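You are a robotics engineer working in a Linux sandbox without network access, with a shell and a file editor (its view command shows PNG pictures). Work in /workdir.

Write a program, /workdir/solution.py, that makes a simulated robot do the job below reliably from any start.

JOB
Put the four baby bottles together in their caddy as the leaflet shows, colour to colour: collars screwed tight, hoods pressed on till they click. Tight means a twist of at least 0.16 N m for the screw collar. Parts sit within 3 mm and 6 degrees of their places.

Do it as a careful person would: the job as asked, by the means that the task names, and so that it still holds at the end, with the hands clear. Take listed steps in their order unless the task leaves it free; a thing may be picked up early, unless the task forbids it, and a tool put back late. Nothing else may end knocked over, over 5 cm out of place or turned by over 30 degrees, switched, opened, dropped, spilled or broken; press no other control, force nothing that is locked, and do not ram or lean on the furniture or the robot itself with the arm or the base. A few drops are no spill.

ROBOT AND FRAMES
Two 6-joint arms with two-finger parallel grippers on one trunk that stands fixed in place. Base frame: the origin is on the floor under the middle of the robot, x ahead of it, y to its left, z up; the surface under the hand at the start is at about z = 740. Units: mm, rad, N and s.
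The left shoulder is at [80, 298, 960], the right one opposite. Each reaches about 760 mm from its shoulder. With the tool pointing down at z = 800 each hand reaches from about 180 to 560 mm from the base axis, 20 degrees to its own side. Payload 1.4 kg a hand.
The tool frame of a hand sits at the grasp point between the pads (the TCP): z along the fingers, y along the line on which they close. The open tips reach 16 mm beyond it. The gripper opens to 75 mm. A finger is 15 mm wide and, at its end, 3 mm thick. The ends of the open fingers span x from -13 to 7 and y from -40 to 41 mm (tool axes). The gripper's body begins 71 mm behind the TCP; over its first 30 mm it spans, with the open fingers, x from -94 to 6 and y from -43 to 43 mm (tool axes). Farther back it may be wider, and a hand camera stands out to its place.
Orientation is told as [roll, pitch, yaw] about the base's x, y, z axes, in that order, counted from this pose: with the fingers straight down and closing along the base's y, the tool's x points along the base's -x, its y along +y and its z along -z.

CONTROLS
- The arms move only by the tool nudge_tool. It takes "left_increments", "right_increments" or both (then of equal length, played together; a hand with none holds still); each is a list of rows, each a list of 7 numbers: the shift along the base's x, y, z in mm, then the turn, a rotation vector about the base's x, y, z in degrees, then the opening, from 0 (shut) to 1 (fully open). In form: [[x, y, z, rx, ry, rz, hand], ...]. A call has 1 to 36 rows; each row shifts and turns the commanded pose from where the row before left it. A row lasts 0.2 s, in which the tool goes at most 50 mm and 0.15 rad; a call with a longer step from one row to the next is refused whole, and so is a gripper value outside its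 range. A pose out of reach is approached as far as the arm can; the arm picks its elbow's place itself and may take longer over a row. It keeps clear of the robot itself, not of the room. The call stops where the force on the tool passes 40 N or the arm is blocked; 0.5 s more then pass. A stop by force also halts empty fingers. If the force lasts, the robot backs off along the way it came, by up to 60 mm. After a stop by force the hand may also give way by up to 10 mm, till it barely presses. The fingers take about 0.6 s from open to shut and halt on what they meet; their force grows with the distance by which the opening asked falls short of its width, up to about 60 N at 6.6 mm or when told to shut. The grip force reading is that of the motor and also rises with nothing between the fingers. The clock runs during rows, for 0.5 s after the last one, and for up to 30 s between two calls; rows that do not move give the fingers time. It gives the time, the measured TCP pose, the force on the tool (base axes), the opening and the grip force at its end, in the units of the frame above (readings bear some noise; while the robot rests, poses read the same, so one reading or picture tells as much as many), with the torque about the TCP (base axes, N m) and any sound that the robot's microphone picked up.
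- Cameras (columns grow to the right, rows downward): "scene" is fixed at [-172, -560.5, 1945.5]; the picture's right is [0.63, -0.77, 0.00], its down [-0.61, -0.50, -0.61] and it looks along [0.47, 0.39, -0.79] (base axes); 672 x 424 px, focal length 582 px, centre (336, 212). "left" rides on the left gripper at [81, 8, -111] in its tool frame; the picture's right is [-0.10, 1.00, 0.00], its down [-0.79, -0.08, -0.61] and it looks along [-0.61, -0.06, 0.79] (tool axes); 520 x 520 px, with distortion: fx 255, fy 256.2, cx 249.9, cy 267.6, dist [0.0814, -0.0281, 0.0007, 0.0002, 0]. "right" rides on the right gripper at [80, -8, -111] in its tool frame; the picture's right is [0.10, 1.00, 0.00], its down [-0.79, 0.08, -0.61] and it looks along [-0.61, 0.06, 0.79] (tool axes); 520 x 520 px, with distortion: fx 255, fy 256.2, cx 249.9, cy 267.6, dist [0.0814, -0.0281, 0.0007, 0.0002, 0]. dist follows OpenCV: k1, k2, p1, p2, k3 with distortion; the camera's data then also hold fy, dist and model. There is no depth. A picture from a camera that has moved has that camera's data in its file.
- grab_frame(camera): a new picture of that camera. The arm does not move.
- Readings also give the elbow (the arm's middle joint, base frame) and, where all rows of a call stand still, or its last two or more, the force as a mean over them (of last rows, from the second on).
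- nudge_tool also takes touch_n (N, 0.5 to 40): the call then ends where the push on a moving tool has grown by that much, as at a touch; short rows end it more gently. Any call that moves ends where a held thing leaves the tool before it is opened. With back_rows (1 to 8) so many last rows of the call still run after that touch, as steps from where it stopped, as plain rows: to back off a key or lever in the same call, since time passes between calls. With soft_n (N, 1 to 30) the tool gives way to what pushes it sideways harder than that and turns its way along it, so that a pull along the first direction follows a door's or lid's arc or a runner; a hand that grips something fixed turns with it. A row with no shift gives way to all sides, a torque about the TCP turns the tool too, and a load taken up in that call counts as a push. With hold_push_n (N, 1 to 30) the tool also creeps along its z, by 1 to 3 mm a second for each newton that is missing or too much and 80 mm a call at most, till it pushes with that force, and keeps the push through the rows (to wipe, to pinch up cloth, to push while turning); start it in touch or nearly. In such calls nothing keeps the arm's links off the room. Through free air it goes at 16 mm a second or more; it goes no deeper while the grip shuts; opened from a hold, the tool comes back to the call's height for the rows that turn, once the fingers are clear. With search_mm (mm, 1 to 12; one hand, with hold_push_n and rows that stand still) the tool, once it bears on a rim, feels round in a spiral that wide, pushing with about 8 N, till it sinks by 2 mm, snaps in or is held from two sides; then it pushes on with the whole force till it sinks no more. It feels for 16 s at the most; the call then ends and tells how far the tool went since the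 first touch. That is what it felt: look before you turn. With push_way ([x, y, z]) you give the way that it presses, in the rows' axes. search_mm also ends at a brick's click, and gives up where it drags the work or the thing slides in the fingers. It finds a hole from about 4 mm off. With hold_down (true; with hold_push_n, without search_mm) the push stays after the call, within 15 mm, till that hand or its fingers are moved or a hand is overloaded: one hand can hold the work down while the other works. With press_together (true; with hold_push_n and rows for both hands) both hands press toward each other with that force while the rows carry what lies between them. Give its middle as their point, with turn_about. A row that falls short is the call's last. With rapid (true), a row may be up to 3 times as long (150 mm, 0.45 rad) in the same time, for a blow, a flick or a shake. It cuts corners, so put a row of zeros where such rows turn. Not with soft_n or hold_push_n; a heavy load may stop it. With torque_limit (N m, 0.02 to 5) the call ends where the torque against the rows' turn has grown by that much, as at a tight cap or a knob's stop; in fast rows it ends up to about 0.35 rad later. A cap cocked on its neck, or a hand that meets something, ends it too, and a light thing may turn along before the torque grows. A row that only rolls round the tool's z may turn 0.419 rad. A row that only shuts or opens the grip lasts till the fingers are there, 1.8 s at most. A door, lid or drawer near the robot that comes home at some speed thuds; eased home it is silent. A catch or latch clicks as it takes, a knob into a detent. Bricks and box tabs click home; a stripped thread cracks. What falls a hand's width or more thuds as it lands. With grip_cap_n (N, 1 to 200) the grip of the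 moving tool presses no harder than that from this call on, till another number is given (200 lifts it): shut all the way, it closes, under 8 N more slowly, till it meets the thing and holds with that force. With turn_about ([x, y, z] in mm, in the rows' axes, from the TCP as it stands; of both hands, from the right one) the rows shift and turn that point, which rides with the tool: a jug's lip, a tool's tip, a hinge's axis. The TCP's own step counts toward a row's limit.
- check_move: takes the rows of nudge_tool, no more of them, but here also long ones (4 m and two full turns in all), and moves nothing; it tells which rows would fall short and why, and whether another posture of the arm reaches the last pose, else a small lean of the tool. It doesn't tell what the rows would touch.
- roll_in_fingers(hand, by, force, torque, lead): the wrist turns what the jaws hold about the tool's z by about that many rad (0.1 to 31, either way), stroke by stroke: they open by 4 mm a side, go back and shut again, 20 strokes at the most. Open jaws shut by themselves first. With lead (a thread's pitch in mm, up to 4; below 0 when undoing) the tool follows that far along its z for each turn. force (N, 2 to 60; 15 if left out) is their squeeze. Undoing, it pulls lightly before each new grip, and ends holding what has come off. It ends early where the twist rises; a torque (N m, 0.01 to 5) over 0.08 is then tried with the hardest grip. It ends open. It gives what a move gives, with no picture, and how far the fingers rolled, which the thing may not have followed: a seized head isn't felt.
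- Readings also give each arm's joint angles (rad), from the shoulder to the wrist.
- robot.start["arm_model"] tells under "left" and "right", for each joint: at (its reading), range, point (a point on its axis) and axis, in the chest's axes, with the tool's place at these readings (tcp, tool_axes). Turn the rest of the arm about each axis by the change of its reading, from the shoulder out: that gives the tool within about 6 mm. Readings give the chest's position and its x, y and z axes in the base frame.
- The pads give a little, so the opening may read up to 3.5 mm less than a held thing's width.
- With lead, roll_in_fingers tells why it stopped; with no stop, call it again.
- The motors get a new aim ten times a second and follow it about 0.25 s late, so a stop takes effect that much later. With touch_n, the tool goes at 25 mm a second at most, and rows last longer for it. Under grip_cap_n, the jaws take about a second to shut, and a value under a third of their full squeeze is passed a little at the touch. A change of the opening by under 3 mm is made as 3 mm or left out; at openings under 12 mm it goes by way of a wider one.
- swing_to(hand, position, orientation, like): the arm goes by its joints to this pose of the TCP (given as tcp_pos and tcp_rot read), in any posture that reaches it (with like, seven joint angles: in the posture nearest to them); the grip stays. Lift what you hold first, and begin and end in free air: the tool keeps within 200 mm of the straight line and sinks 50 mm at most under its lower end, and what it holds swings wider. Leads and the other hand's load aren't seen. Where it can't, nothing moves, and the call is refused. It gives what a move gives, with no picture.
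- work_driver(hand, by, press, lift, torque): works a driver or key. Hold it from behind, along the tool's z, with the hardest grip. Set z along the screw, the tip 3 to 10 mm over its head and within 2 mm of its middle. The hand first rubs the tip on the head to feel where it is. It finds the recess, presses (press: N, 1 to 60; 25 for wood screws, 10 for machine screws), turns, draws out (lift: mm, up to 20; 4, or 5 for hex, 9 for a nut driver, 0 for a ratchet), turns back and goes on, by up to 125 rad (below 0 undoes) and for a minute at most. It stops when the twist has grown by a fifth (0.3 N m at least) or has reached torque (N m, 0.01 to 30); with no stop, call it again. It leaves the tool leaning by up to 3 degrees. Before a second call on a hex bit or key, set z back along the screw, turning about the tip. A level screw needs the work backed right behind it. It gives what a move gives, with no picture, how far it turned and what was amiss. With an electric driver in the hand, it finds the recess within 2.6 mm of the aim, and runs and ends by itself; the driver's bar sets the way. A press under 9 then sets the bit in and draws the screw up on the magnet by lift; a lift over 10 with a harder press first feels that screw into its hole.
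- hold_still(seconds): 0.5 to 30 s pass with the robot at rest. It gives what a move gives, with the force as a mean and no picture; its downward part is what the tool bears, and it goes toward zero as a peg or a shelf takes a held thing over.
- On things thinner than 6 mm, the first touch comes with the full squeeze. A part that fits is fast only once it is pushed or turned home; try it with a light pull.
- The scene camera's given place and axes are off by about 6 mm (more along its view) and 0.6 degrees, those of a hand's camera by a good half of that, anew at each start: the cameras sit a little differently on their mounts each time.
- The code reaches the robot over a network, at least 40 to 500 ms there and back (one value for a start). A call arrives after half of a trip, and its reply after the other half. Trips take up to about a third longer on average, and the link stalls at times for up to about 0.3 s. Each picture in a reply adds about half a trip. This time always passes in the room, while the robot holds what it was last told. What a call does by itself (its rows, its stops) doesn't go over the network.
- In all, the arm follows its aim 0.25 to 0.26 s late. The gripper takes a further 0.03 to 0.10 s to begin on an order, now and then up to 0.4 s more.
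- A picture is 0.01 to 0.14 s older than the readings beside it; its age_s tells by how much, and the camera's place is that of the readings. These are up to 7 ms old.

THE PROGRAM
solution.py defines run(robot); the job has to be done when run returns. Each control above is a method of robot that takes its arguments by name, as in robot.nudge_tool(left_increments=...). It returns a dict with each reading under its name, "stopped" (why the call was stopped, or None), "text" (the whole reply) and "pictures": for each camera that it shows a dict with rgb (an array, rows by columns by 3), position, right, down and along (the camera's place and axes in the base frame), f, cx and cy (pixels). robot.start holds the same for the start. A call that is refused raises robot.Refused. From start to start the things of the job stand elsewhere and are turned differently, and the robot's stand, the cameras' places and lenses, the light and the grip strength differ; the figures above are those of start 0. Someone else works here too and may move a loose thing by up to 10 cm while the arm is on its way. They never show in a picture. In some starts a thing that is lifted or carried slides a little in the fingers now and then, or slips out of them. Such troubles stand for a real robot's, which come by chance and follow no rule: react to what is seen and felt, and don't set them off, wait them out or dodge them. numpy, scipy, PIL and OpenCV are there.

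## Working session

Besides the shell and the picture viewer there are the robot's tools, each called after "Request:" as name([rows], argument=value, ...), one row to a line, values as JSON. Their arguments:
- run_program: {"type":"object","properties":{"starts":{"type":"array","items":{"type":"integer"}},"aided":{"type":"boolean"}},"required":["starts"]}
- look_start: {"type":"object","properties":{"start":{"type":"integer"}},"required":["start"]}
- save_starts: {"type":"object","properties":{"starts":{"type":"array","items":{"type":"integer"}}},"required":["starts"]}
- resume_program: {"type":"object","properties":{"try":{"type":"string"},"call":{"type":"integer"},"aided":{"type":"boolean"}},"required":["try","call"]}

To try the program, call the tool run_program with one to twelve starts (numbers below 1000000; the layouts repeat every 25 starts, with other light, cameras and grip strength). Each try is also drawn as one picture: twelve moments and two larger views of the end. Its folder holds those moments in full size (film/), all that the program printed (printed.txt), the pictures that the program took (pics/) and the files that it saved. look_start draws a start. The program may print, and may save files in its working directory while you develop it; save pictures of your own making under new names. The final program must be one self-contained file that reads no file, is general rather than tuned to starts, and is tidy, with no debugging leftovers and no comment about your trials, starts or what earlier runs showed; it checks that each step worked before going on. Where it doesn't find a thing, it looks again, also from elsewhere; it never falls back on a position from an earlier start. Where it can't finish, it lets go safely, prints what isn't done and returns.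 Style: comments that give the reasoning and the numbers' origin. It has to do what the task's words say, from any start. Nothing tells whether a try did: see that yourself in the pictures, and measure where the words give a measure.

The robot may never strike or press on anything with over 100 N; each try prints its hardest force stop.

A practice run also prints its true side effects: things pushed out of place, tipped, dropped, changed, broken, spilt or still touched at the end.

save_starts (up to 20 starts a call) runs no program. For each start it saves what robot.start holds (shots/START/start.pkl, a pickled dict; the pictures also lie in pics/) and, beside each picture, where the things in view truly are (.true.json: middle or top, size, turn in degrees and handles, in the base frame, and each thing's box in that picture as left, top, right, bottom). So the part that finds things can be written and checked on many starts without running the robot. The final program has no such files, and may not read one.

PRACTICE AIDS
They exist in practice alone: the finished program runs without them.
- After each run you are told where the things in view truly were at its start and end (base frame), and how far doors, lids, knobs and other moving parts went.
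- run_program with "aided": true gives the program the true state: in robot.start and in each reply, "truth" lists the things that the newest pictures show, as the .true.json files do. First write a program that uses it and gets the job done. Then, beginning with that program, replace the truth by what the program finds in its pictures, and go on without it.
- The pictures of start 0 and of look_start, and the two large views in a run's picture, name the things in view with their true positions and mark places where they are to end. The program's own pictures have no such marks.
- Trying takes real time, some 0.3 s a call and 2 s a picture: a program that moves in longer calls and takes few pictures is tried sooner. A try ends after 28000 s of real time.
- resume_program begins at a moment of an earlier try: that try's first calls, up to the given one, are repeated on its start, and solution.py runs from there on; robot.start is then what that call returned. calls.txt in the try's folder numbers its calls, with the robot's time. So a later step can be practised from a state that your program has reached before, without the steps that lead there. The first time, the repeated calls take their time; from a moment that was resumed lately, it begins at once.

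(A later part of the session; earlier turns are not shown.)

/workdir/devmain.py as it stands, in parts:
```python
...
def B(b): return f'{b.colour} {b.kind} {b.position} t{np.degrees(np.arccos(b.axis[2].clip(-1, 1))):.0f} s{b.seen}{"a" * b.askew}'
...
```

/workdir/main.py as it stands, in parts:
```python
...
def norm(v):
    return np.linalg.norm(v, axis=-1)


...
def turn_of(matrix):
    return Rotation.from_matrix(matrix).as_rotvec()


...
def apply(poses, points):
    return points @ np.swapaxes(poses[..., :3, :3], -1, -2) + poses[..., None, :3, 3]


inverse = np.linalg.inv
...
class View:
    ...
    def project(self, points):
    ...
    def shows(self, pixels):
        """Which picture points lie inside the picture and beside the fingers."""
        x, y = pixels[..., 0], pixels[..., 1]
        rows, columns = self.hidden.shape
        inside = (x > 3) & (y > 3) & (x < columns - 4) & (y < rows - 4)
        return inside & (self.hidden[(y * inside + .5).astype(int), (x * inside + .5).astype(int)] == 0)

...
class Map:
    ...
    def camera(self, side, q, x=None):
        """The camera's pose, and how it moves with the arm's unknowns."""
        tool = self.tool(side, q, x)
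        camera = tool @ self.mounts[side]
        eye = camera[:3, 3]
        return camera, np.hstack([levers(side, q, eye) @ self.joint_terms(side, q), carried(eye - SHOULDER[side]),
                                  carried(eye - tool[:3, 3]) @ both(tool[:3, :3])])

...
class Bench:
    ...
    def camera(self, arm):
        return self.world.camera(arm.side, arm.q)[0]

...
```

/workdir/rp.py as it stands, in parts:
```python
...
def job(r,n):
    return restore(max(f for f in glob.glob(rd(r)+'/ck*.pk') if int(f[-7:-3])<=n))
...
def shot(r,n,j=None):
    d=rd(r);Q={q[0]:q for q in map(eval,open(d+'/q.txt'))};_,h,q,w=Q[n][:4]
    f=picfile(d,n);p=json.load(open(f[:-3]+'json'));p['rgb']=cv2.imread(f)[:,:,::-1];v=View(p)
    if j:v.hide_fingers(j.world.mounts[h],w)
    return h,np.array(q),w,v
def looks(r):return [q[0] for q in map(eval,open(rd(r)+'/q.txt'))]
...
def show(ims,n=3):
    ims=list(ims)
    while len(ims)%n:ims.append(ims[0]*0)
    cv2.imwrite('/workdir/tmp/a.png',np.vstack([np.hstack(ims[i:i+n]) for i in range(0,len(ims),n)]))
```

View /workdir/tmp/a.png

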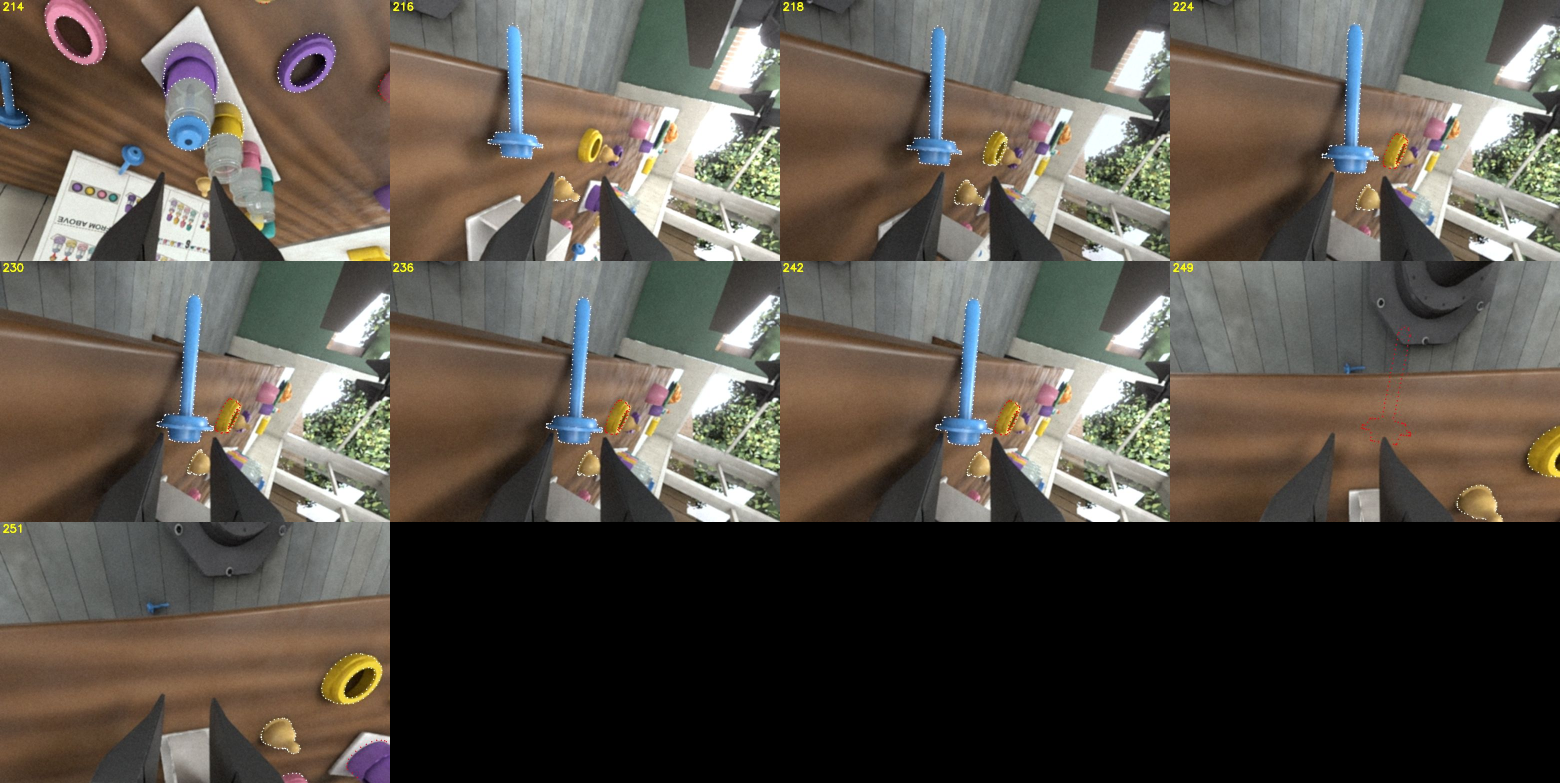

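View /workdir/runs/053_start24/film.png

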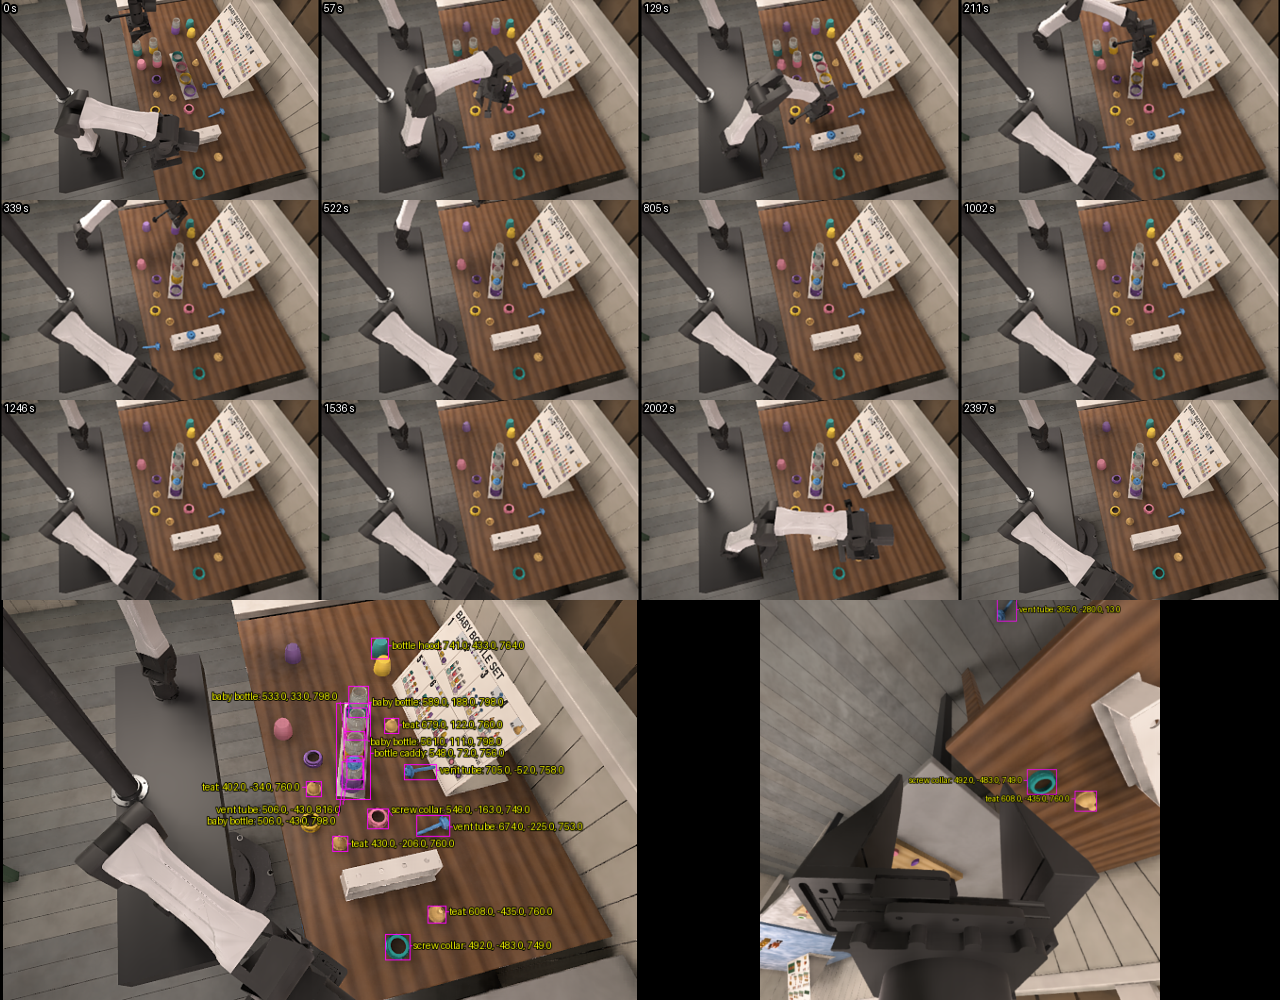

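```bash
cd /workdir && for s in 14 21 19 12; do echo "== $s"; W=170 ./lg 053_start$s 0 9999 'TROUBLE|!!' | grep -v 'snap\|torque'; done; grep -i "vent" runs/053_start23/*.json 2>/dev/null | head -3; ls runs/053_start23 | grep -v "^v\|^ck"
```

```text
== 14
 465 830 !! stopped in row 28 (right hand): the force on the tool passed its limit at 40 N (the readings are from after the stop); the commanded pose is now the measured 
 465 830 TROUBLE the right arm stopped: stopped in row 28 (right hand): the force on the tool passed its limit at 40 N (the readings are from after the stop); the command
 466 830 TROUBLE a place is out of reach
 467 830 TROUBLE the caddy is not where it was
 515 918 TROUBLE the tan teat is not where it was
 736 1329 TROUBLE the yellow collar is not where it was
 769 1410 TROUBLE a collar is missing
 850 1603 !! stopped in row 5 (right hand): the force on the tool passed its limit at 40 N (the readings are from after the stop); the commanded pose is now the measured 
== 21
 311 564 TROUBLE the left arm stopped: something is in the way
 320 584 TROUBLE the left arm stopped: something is in the way
 328 598 TROUBLE the left arm stopped: something is in the way
 338 620 TROUBLE the left arm stopped: something is in the way
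 347 640 TROUBLE the left arm stopped: something is in the way
 388 714 TROUBLE the blue vent is not where it was
== 19
 185 330 !! None ["right hand out of reach, approached as far as the arm can: row 3 (row 3: the arm would meet the robot's body; short by 7.0 mm and 0.0 rad)"]
 185 330 TROUBLE the right arm stopped: out of reach
 298 544 TROUBLE the fingers closed to 24 mm on the tan teat
== 12
 59 129 TROUBLE a place is out of reach
a.txt
calls.txt
film
film.png
log.txt
pics
printed.txt
q.txt
solution.py
```

View /workdir/runs/053_start23/film.png

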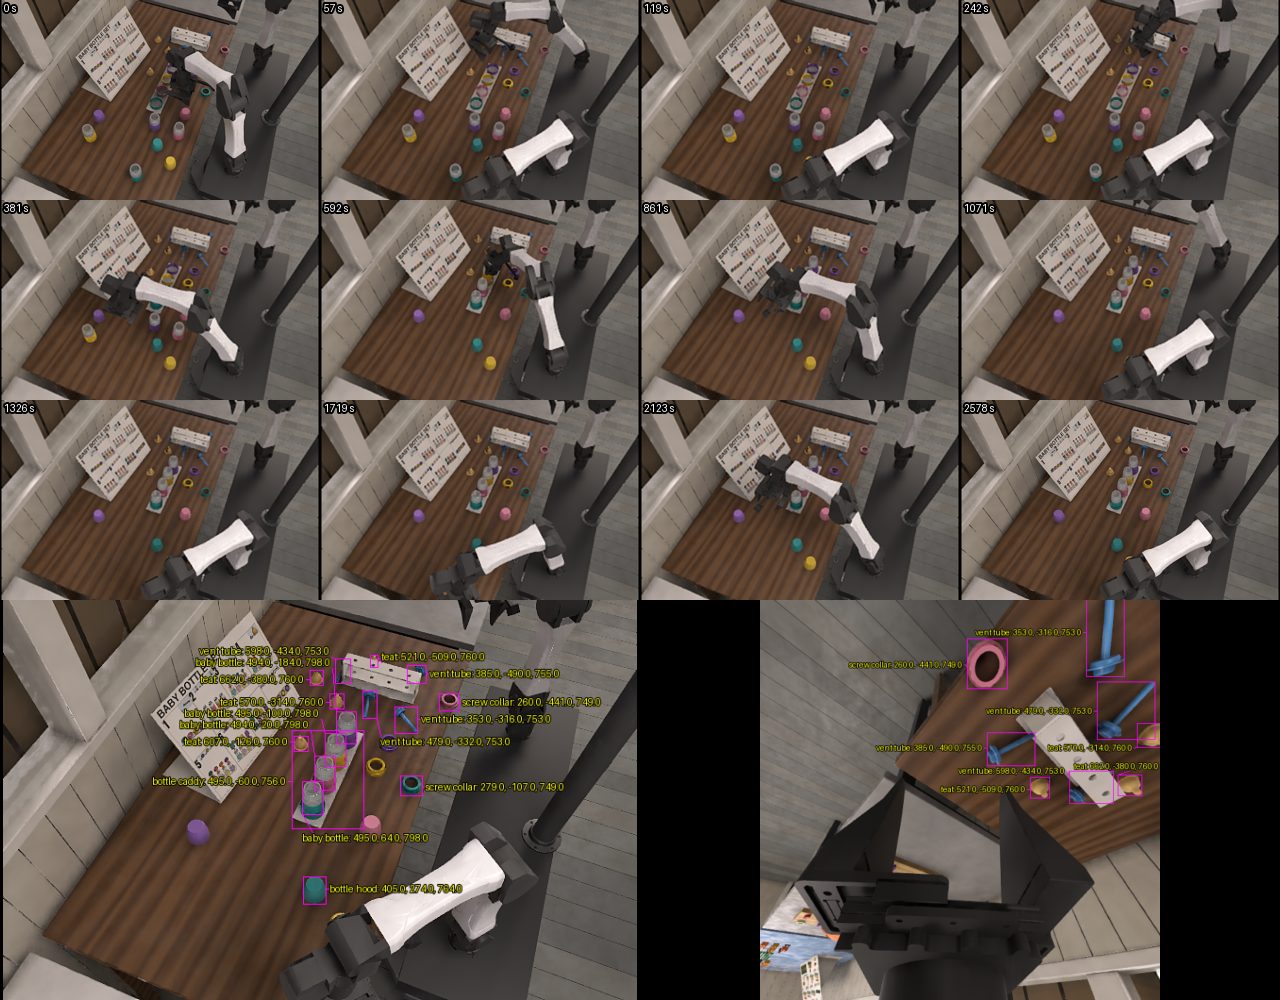

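```bash
cd /workdir && cat > tmp/i2.py <<'EOF'
from rp import *
r='053_start23'
for n in (68,280,500):
    j=job(r,n);print(n,[B(b) for b in j.world.bodies if b.kind=='vent'], j.ground.rack[:3,3],np.degrees(turn_of(j.ground.rack[:3,:3]))[2])
j=job(r,280);P_=np.array([598,-434,755.])
ims=[]
for n in looks(r):
    if n>420:break
    h,q,w,v=shot(r,n,j)
    cam=j.world.camera(h,q)[0];o=apply(inverse(cam),P_[None]);px=v.project(o)
    if o[0,2]>30 and v.shows(px)[0] and norm(o[0])<450:
        c=px[0];f=2.5;half=70
        A=np.array([[f,0,f*(half-c[0])],[0,f,f*(half-c[1])]],np.float32)
        im=cv2.warpAffine(np.clip(v.image*1.2,0,255).astype(np.uint8)[:,:,::-1],A,(350,350));cv2.putText(im,str(n),(5,20),0,.7,(0,255,255),2);ims.append(im)
print(len(ims));show(ims[:15],5)
EOF
./py tmp/i2.py
```

```text
68 ['blue vent [ 374.79 -332.53  759.54] t78 s9', 'blue vent [ 479.19 -362.43  759.76] t78 s10', 'blue vent [ 367.65 -519.36  759.91] t82 s6'] [ 472.36 -425.52  740.  ] 179.56959575825414
280 ['blue vent [ 374.96 -332.45  759.68] t78 s18', 'blue vent [ 479.35 -362.44  760.1 ] t78 s26', 'blue vent [ 367.37 -519.33  759.89] t82 s16'] [ 472.53 -425.41  740.  ] 179.45836116923806
500 ['blue vent [ 375.25 -332.62  759.68] t78 s41', 'blue vent [ 479.62 -362.57  759.92] t78 s49', 'blue vent [ 367.82 -519.51  759.79] t82 s36'] [ 472.53 -425.37  740.  ] 179.36400132343115
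21
```

```bash
cd /workdir && cat src/3_map.py
```

```text
# --------------------------------------------------------------------------- the map

def skew(v):
    return np.array([[0, -v[2], v[1]], [v[2], 0, -v[0]], [-v[1], v[0], 0]])


def carried(arm):
    """How a point at this arm from a body's origin moves when the body shifts and turns."""
    return np.block([[np.eye(3), -skew(arm)], [np.zeros((3, 3)), np.eye(3)]])


def both(rotation):
    return np.kron(np.eye(2), rotation)


def spread(sideways, height, tilt, yaw=None):
    return np.diag(np.square([sideways, sideways, height, tilt, tilt, tilt if yaw is None else yaw]))


class Body:
    """A loose part, a cup, or a bottle with all that has been put on it."""

    def __init__(self, kind, colour, position, axis, askew=False):
        self.kind, self.colour, self.position, self.axis = kind, colour, position, axis
        self.askew = askew                          # it lies in none of its usual ways
        self.layers = [(kind, colour, 0.0)]
        self.placed = kind == "cup"                 # a cup, or a bottle in one
        self.slot = None                            # its rows in the filter
        self.seen = self.missed = self.last = 0
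        self.turned = 0                             # degrees, of a collar on its thread

    @property
    def upright(self):
        return self.axis[2] > .9

    @property
    def span(self):
        """An upright vent's tube is inside the rack or a bottle."""
        return (-4.0, np.inf) if self.kind == "vent" and self.upright else WHOLE

    def in_view(self, camera):
        return (self.position - camera[:3, 3]) @ camera[:3, :3], self.axis @ camera[:3, :3]

    def solids(self, camera):
        return solids_of(self.layers, *self.in_view(camera), self.span)

    def points(self, place=None):
        """Points over its surface, where it is or at another position and axis."""
        return np.vstack([rings.reshape(-1, 3) for rings in rings_of(self.layers, *place or (self.position, self.axis), 12)])

    def exposed(self, view, camera):
        """The share of the part that lies in the picture, and neither behind the fingers nor behind the rack."""
        points = self.points(self.in_view(camera))
        return np.mean(view.shows(view.project(points)) & (points[:, 2] > 20) & ~view.behind_rack(points))

    def lowest(self):
        profile = PROFILES["clear" if self.kind == "bottle" and self.axis[2] < -.1 else self.kind]
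        points = self.position + profile @ np.array([unit(self.axis[2] * self.axis - UP), self.axis])
        return points[points[:, 2].argmin()]

    def rest_spread(self, sideways):
        if self.askew:
            return spread(sideways, sideways / 3, .02 + sideways / 100)
        if self.kind == "vent":                     # it may lean on something, or hang askew
            return spread(sideways, 2, .04) if self.upright else spread(sideways, 2, .06, sideways / 40)
        return spread(sideways, .4, .004) if self.upright else spread(sideways, 1.5, .04, sideways / 40)


class Map:
    """A Kalman filter over the errors of both arms' readings and the poses of all parts."""

    # An arm's unknowns, with how large they come: joint offsets; sag of joints 2 to 5 under
    # the hand's weight; play of joints 4 to 6; scale errors; a part of each joint's error
    # that changes from posture to posture; shift and turn of the shoulder; of the tool.
    ARM = np.array([.006, .012, .012, .04, .02, .05, .012, .012, .03, .015, .005, .005, .005] + [.008] * 6
                   + [.0015, .002, .002, .003, .003, .003] + [5, 5, 4, .012, .015, .005] + [1.5] * 3 + [.008] * 3)
    PASSING = slice(19, 25)
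    ROOM = 48                                       # bodies; the job has 24
    GATE = 30.0                                     # chi-square of 5 unknowns; passed once in 60000

    def __init__(self, mounts):
        self.mounts, self.looks = mounts, 0
        self.cups = {}                              # by colour, once the caddy is found
        self.caddy_missed = 0                       # pictures in a row that should have shown a cup and did not
        size = len(self.ARM)
        self.slots = {side: slice(i * size, (i + 1) * size) for i, side in enumerate(SIDE)}
        self.errors = {side: np.zeros(size) for side in SIDE}
        self.restart()

    def restart(self):
        """Forget the parts, and keep the arms' errors as a first guess only."""
        self.bodies, self.posture = [], {}
        self.covariance = np.diag(np.r_[self.ARM, self.ARM, np.zeros(6 * self.ROOM)] ** 2)

    # ---- the arms

    @staticmethod
    def joint_terms(side, q):
        tool, axes, points = chain(side, q)
        lever = (axes * cross(UP, apply(tool, np.array([[-44.0, 0, -110]])) - points)).sum(1)  # the hand's weight
        return np.hstack([np.eye(6), np.diag(lever / 300)[:, 1:5], np.diag(np.tanh(lever / 15))[:, 3:],
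                          np.diag(q - (0, .5, 1.5, 1, 1.57, 0)), np.eye(6)])

    @staticmethod
    def ends(side, x):
        stand = turn(x[28:31])
        return pose(stand, SHOULDER[side] + x[25:28] - stand @ SHOULDER[side]), pose(turn(x[34:37]), x[31:34])

    def tool(self, side, q, x=None):
        """Where the tool truly is when the joints read q; only roughly for many postures at once."""
        x = self.errors[side] if x is None else x
        stand, tip = self.ends(side, x)
        error = self.joint_terms(side, q) @ x[:25] if q.ndim == 1 else self.rough_error(x)
        return stand @ chain(side, q + error)[0] @ tip

    @staticmethod
    def rough_error(x):
        return x[:6] + np.r_[0, x[6:8], 0, 0, 0]

    def joints(self, side, poses):
        """The readings at which the tool truly has this pose; only roughly for many poses at once."""
        x = self.errors[side]
        stand, tip = self.ends(side, x)
        true = solve_chain(side, inverse(stand) @ poses @ inverse(tip))
        if true.ndim > 1 or np.isnan(true).any():
            return true - self.rough_error(x)
        q = true
        for _ in range(3):
            q = true - self.joint_terms(side, q) @ x[:25]
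        return q

    def camera(self, side, q, x=None):
        """The camera's pose, and how it moves with the arm's unknowns."""
        tool = self.tool(side, q, x)
        camera = tool @ self.mounts[side]
        eye = camera[:3, 3]
        return camera, np.hstack([levers(side, q, eye) @ self.joint_terms(side, q), carried(eye - SHOULDER[side]),
                                  carried(eye - tool[:3, 3]) @ both(tool[:3, :3])])

    # ---- the parts

    def add(self, body, covariance):
        used = [b.slot.start for b in self.bodies]
        free = [i for i in range(2 * len(self.ARM), len(self.covariance), 6) if i not in used]
        if not free:
            self.remove(min((b for b in self.bodies if not b.placed), key=lambda b: b.seen))
            return self.add(body, covariance)
        body.slot = slice(free[0], free[0] + 6)
        self.covariance[body.slot] = self.covariance[:, body.slot] = 0
        self.covariance[body.slot, body.slot] = covariance
        self.bodies.append(body)
        return body

    def remove(self, body):
        if body in self.bodies:
            self.bodies.remove(body)

    def loosen(self, body, covariance):
        self.covariance[body.slot, body.slot] += covariance

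    def attach(self, body, base, height, covariance):
        """Put a part so high on another's axis: what is learnt of the one then tells of the other."""
        body.position, body.axis, link = base.position + height * base.axis, base.axis, carried(height * base.axis)
        self.covariance[body.slot] = link @ self.covariance[base.slot]
        self.covariance[:, body.slot] = self.covariance[:, base.slot] @ link.T
        self.loosen(body, covariance)

    def move(self, bodies, motion, covariance):
        """Move parts over the table as one, with this doubt about the move of their middle."""
        rows, middle = np.zeros((len(self.covariance), 6)), np.mean([body.position for body in bodies], 0)
        for body in bodies:
            rows[body.slot] = carried(motion[:3, :3] @ (body.position - middle))
            body.position = apply(motion, body.position[None])[0]
            self.loosen(body, spread(1.5, 0, 0))    # a bottle's play in its cup
        self.covariance += rows @ covariance @ rows.T

    def relative(self, side, camera, motion, body, position):
        """How the body's pose in the camera's axes depends on all unknowns."""
        rows = np.zeros((6, len(self.covariance)))
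        rows[:, body.slot] = np.eye(6)
        rows[:, self.slots[side]] = -carried(position - camera[:3, 3]) @ motion
        return both(camera[:3, :3].T) @ rows

    def update(self, change, learnt):
        self.covariance -= learnt
        self.covariance = (self.covariance + self.covariance.T) / 2
        for side, slot in self.slots.items():
            self.errors[side] = self.errors[side] + change[slot]
        for body in self.bodies:
            body.position, body.axis = body.position + change[body.slot][:3], turn(change[body.slot][3:]) @ body.axis

    def lay(self, body):
        """Where a lying part would reach into the table, it lies on it (to 0.5 mm)."""
        for _ in range(0 if body.upright else 2):
            point, row = body.lowest(), np.zeros(len(self.covariance))
            if point[2] < TABLE - .5:
                row[body.slot] = carried(point - body.position)[2]
                shared = self.covariance @ row
                gain = shared / (row @ shared + .25)
                self.update(gain * (TABLE - point[2]), np.outer(gain, shared))

    def correct(self, side, q, sightings):
        """Fold in sightings (body: Sighting), and return those that disagree with the rest."""
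        sightings, rejected = dict(sightings), {}
        change, rounds = np.zeros(len(self.covariance)), 0
        while sightings:
            camera, motion = self.camera(side, q, self.errors[side] + change[self.slots[side]])
            rows, values = [], []
            for body, sighting in sightings.items():
                position, axis = body.position + change[body.slot][:3], turn(change[body.slot][3:]) @ body.axis
                rows.append(sighting.rows @ self.relative(side, camera, motion, body, position))
                values.append(sighting.misfit((position - camera[:3, 3]) @ camera[:3, :3], axis @ camera[:3, :3]))
            rows = np.vstack(rows)
            shared = self.covariance @ rows.T
            weight = inverse(rows @ shared + np.eye(len(rows)))
            pull = weight @ (np.concatenate(values) + rows @ change)
            change, rounds = shared @ pull, rounds + 1
            if rounds < 2:
                continue
            # Each sighting's chi-square against what all the others say.
            misfit = [pull[i:i + 5] @ np.linalg.solve(weight[i:i + 5, i:i + 5], pull[i:i + 5]) for i in range(0, len(rows), 5)]
            if max(misfit) < self.GATE:
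                self.update(change, shared @ weight @ shared.T)
                for body in sightings:
                    body.seen, body.missed, body.last = body.seen + 1, 0, self.looks
                    self.lay(body)
                break
            worst = list(sightings)[int(np.argmax(misfit))]
            rejected[worst], rounds = sightings.pop(worst), 0
        return rejected

    def absorb(self, side, q, sightings):
        """Fold in sightings; a clear one that disagrees means that the part was moved."""
        moved = {body: s for body, s in self.correct(side, q, sightings).items() if s.support > .75 and s.count > 30}
        for body in moved:
            self.loosen(body, spread(4, 0, 0) if body.placed else body.rest_spread(25))
        self.correct(side, q, moved)

    def observe(self, side, q, view, in_hand=(), astray=None):
        """Learn from one picture.  `in_hand` are the solids in the hand; parts of the kind `astray` may lie anyhow."""
        self.looks += 1
        # The passing part of the joints' errors is new after some 0.4 rad of travel.
        passing = np.arange(len(self.covariance))[self.slots[side]][self.PASSING]
        kept = np.exp(-norm(q - self.posture.get(side, q + 9)) / .4 - .03)
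        self.covariance[passing] *= kept
        self.covariance[:, passing] *= kept
        self.covariance[passing, passing] += (1 - kept ** 2) * self.ARM[self.PASSING] ** 2
        self.errors[side][self.PASSING] *= kept
        self.posture[side] = q

        self.track(side, q, view, list(in_hand), astray)
        if self.discover(side, q, view, list(in_hand), astray) or astray:
            self.track(side, q, view, list(in_hand))
        self.forget(side, q, view, list(in_hand))

    def ahead(self, view, camera):
        """The bodies that may show in the picture, with their solids."""
        found = {}
        for body in self.bodies:
            solids = body.solids(camera)
            pixels = view.project(np.array([s.middle for s in solids]))
            if min(s.middle[2] for s in solids) > 30 and ((pixels > -50) & (pixels < (570, ROWS + 30))).all(1).any():
                found[body] = solids
        return found

    def track(self, side, q, view, in_hand, astray=None):
        camera, motion = self.camera(side, q)
        ahead, sightings = self.ahead(view, camera), {}
        for body in ahead:
            position, axis = body.in_view(camera)
            if body.last == self.looks or norm(position) > 620:
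                continue
            rows = self.relative(side, camera, motion, body, body.position)
            covariance = 4 * rows @ self.covariance @ rows.T + spread(2, 2, .02)
            reach = 3 + 1.5 * np.sqrt(covariance[0, 0] + covariance[1, 1]) * view.focal[0] / norm(position)
            others = in_hand + [s for other, solids in ahead.items() if other is not body for s in solids]
            sighting = sight(view, body.layers, position, axis, others, covariance, reach, body.span)
            if sighting and (body.placed or body.kind != astray or body.seen > 4 or sighting.support > .8):
                if len(body.layers) > 2:            # the parts of a stack have a millimetre of play
                    sighting.blur(.4, .012)
                sightings[body] = sighting
        self.absorb(side, q, sightings)

    def discover(self, side, q, view, in_hand, astray):
        """Look for parts in the colours that the known parts do not account for."""
        camera, motion = self.camera(side, q)
        known = in_hand + [s for body, solids in self.ahead(view, camera).items()
                           if body.last == self.looks or body.placed and body.seen > 3 for s in solids]
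        taken = view.blank()
        for solid in known:
            solid.paint(view, taken)
        taken = grow(taken, 2)
        own = self.slots[side]
        doubt = np.sqrt(np.diag(motion @ self.covariance[own, own] @ motion.T)[3:5].max())
        sightings = {}
        for colour in KINDS:
            count, labels, stats, _ = cv2.connectedComponentsWithStats(view.masks[colour] & (1 - (taken | view.hidden)))
            for label in np.flatnonzero(stats[1:, cv2.CC_STAT_AREA] >= 90) + 1:
                blob = Blob(view, camera, colour, (labels == label).astype(np.uint8), 1 - taken)
                body, sighting = blob.recognise(known, doubt, astray, self.expected(astray, colour))
                if not body or body.kind == "cup" and self.cups:
                    continue
                near = [b for b in self.bodies if (b.kind, b.colour) == (body.kind, colour) and b.last < self.looks
                        and b not in sightings and norm(b.position - body.position) < 30 + 800 * doubt]
                same = [b for b in near if b is body or b.axis @ body.axis > .8 and not (b.askew or body.askew)]
                if same:
                    body = min(same, key=lambda b: norm(b.position - body.position))
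                else:
                    for other in near if body.kind == astray else ():
                        if not other.placed:
                            self.remove(other)
                    self.add(body, body.rest_spread(40) + spread(0, 2, .02) * (body.lowest()[2] > TABLE + 20))
                sightings[body] = sighting
        self.absorb(side, q, sightings)
        for body in sightings:
            if not body.seen:
                self.remove(body)
        return any(body.last == self.looks for body in sightings)

    def expected(self, kind, colour):
        """Where a part of this kind is likeliest: where it was last known, or on a seat, level or cocked."""
        if kind not in KINDS[colour]:
            return []
        bases = [b for b in self.bodies if b.placed and (b.kind == "cup") == (kind == "bottle")
                 and all(layer[0] != kind for layer in b.layers)]
        return ([b for b in self.bodies if (b.kind, b.colour) == (kind, colour) and not b.placed and b.last < self.looks]
                + [Body(kind, colour, base.position + SEATS[kind].height * UP, axis, axis is not UP)
                   for base in bases for axis in AXES[:8]])

    def forget(self, side, q, view, in_hand):
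        """Drop parts whose place is in plain sight and empty, or taken by a like part."""
        camera, _ = self.camera(side, q)
        ahead, cups_missed = self.ahead(view, camera), 0
        for body, solids in ahead.items():
            if body.last == self.looks or body.turned or norm(solids[0].middle) > 520:
                continue
            if not body.placed and any(b.last == self.looks and b.colour == body.colour and not b.placed
                                       and norm(more[0].middle - solids[0].middle) < 1.5 * RADIUS[body.kind]
                                       and (body.askew or b.askew) for b, more in ahead.items()):
                self.remove(body)
                continue
            shape = solids[0].template(view)
            for other in in_hand + [s for b, more in ahead.items() if b is not body for s in more]:
                if norm(other.middle) < norm(solids[0].middle) + 15 and norm(other.middle - solids[0].middle) > 20:
                    other.paint(view, shape, 0)
            area = int(shape.sum())
            if area < 120 or body.exposed(view, camera) < .7:
                continue
            coloured = (shape & view.masks[body.colour]).sum() / area
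            if body in self.cups.values():
                cups_missed += coloured < .8
            elif coloured < .25:                    # bare wood in its place counts double
                body.missed += 1 + ((shape & view.wood & (1 - view.masks["tan"])).sum() > .6 * area)
                if body.missed > min(body.seen, 3):
                    self.remove(body)
        if any(cup.last == self.looks for cup in self.cups.values()):
            self.caddy_missed = 0
        else:
            self.caddy_missed += cups_missed > 0


# 90 directions, some 21 degrees apart, and the upright.
AXES = [UP] + [np.array([np.sqrt(1 - z * z) * np.cos(2.4 * i), np.sqrt(1 - z * z) * np.sin(2.4 * i), z])
               for i, z in enumerate(np.linspace(.975, -1, 90))]


def middle_of(mask):
    moments = cv2.moments(mask, True)
    return np.array([moments["m10"], moments["m01"]]) / max(moments["m00"], 1), moments["m00"]


class Blob:
    """A patch of colour that no known part accounts for.  `free` are the pixels that no known part covers."""

    def __init__(self, view, camera, colour, mask, free):
        self.view, self.camera, self.colour, self.mask, self.free = view, camera, colour, mask, free
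        self.eye = camera[:3, 3]
        self.centre, self.area = middle_of(mask)

    def ray(self, pixels):
        return unit(self.view.rays(pixels)) @ self.camera[:3, :3].T

    def on_level(self, pixels, height):
        rays = self.ray(pixels)
        return self.eye + rays * ((height - self.eye[2]) / np.minimum(rays[..., 2:], -.05))

    def shape(self, body):
        return body.solids(self.camera)[0].template(self.view) & self.free

    def overlap(self, shape):
        return cv2.countNonZero(shape & self.mask) / cv2.countNonZero(shape | self.mask)

    def resting(self, kind):
        """Guesses, as (overlap, body), of a part that lies on the table in one of its usual ways."""
        for tilt, height in RESTS[kind]:
            offset = (-15 if tilt else 4) if kind == "vent" else PROFILES[kind][1:-1, 1].mean()
            level = TABLE + height + offset * np.cos(np.radians(tilt))
            spot = self.on_level(self.centre, level)
            if (spot[:2] < WORK_AREA[0]).any() or (spot[:2] > WORK_AREA[1]).any() or norm(spot - self.eye) > 600:
                continue
            axes = [UP]
            if tilt:                                # along the blob, either way round
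                flat = self.on_level(np.argwhere(self.mask)[::3, ::-1], level)[:, :2]
                way = np.r_[np.linalg.eigh(np.cov(flat.T))[1][:, 1], 0]
                axes = [np.cos(np.radians(tilt)) * UP + sign * np.sin(np.radians(tilt)) * way for sign in (1, -1)]
            for axis in axes:
                body = Body(kind, self.colour, spot - offset * axis, axis)
                for _ in range(3):                  # slide it till its pixels' middle is the blob's
                    shape = self.shape(body)
                    centre, area = middle_of(shape)
                    if not .4 < area / self.area < 2.5:
                        break
                    body.position = body.position + spot - self.on_level(centre, level)
                else:
                    yield self.overlap(shape), body

    def tumbled(self, kind):
        """Guesses of a part that lies in any way, as far off as the blob's size says."""
        offset, ray = 0 if kind == "vent" else PROFILES[kind][1:-1, 1].mean(), self.ray(self.centre)
        start = 1.4 * RADIUS[kind] * self.view.focal[0] / np.sqrt(self.area)
        if self.area < 300 or self.eye[2] + start * ray[2] < TABLE - 120:      # too small, or a drawing
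            return
        for axis in AXES:
            middle, body = self.eye + start * ray, Body(kind, self.colour, None, axis, True)
            for _ in range(4):
                body.position = middle - offset * axis
                shape = self.shape(body)
                centre, area = middle_of(shape)
                if area < .1 * self.area:
                    break
                own = self.ray(centre)
                middle = self.eye + (unit(middle - self.eye) + ray - own) * norm(middle - self.eye) * np.sqrt(area / self.area)
            else:
                highest = 125 if kind == "vent" or axis[2] > .5 else 20     # the rest do not stay up there tipped over
                if -12 < body.lowest()[2] - TABLE < highest and body.position[0] > WORK_AREA[0, 0] - 40:
                    yield self.overlap(shape), body

    def recognise(self, others, doubt, astray, expected):
        """The part that best explains the blob, and its sighting.  `doubt` (rad) is that of the camera's tilt."""
        def likeliest(guesses, count):
            return [body for overlap, body in sorted(guesses, key=lambda guess: -guess[0])[:count] if overlap > .45]

        def score(body):
            covariance = body.rest_spread(20 if body.askew else 8) + spread(0, 1.5 + 300 * doubt, .02 + doubt)
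            into = both(self.camera[:3, :3].T)
            sighting = sight(self.view, body.layers, *body.in_view(self.camera), others, into @ covariance @ into.T, 6, body.span)
            if not sighting or sighting.support < .65 or sighting.count < 22:
                return 0, None, None
            shape = solids_of(body.layers, sighting.position, sighting.axis, body.span)[0].template(self.view)
            fit = sighting.support * self.overlap(shape & self.free)
            if body.askew and not body.slot:        # a free pose fits many things, so it has to fit better, and whole
                body.position, body.axis = apply(self.camera, sighting.position[None])[0], self.camera[:3, :3] @ sighting.axis
                fit = (fit - .12) * (sighting.count > 35 and not (shape[[0, -1]].any() or shape[:, [0, -1]].any()))
            return fit, body, sighting

        guesses = [guess for kind in KINDS[self.colour] for guess in self.resting(kind)]
        offers = [(.5, None, None), *map(score, likeliest(guesses, 2))]
        offers += map(score, likeliest([(self.overlap(self.shape(body)), body) for body in expected], 2))
        if astray in KINDS[self.colour] and max(offer[0] for offer in offers) < .8:
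            offers += map(score, likeliest(self.tumbled(astray), 5))
        return max(offers, key=lambda offer: offer[0])[1:]
```

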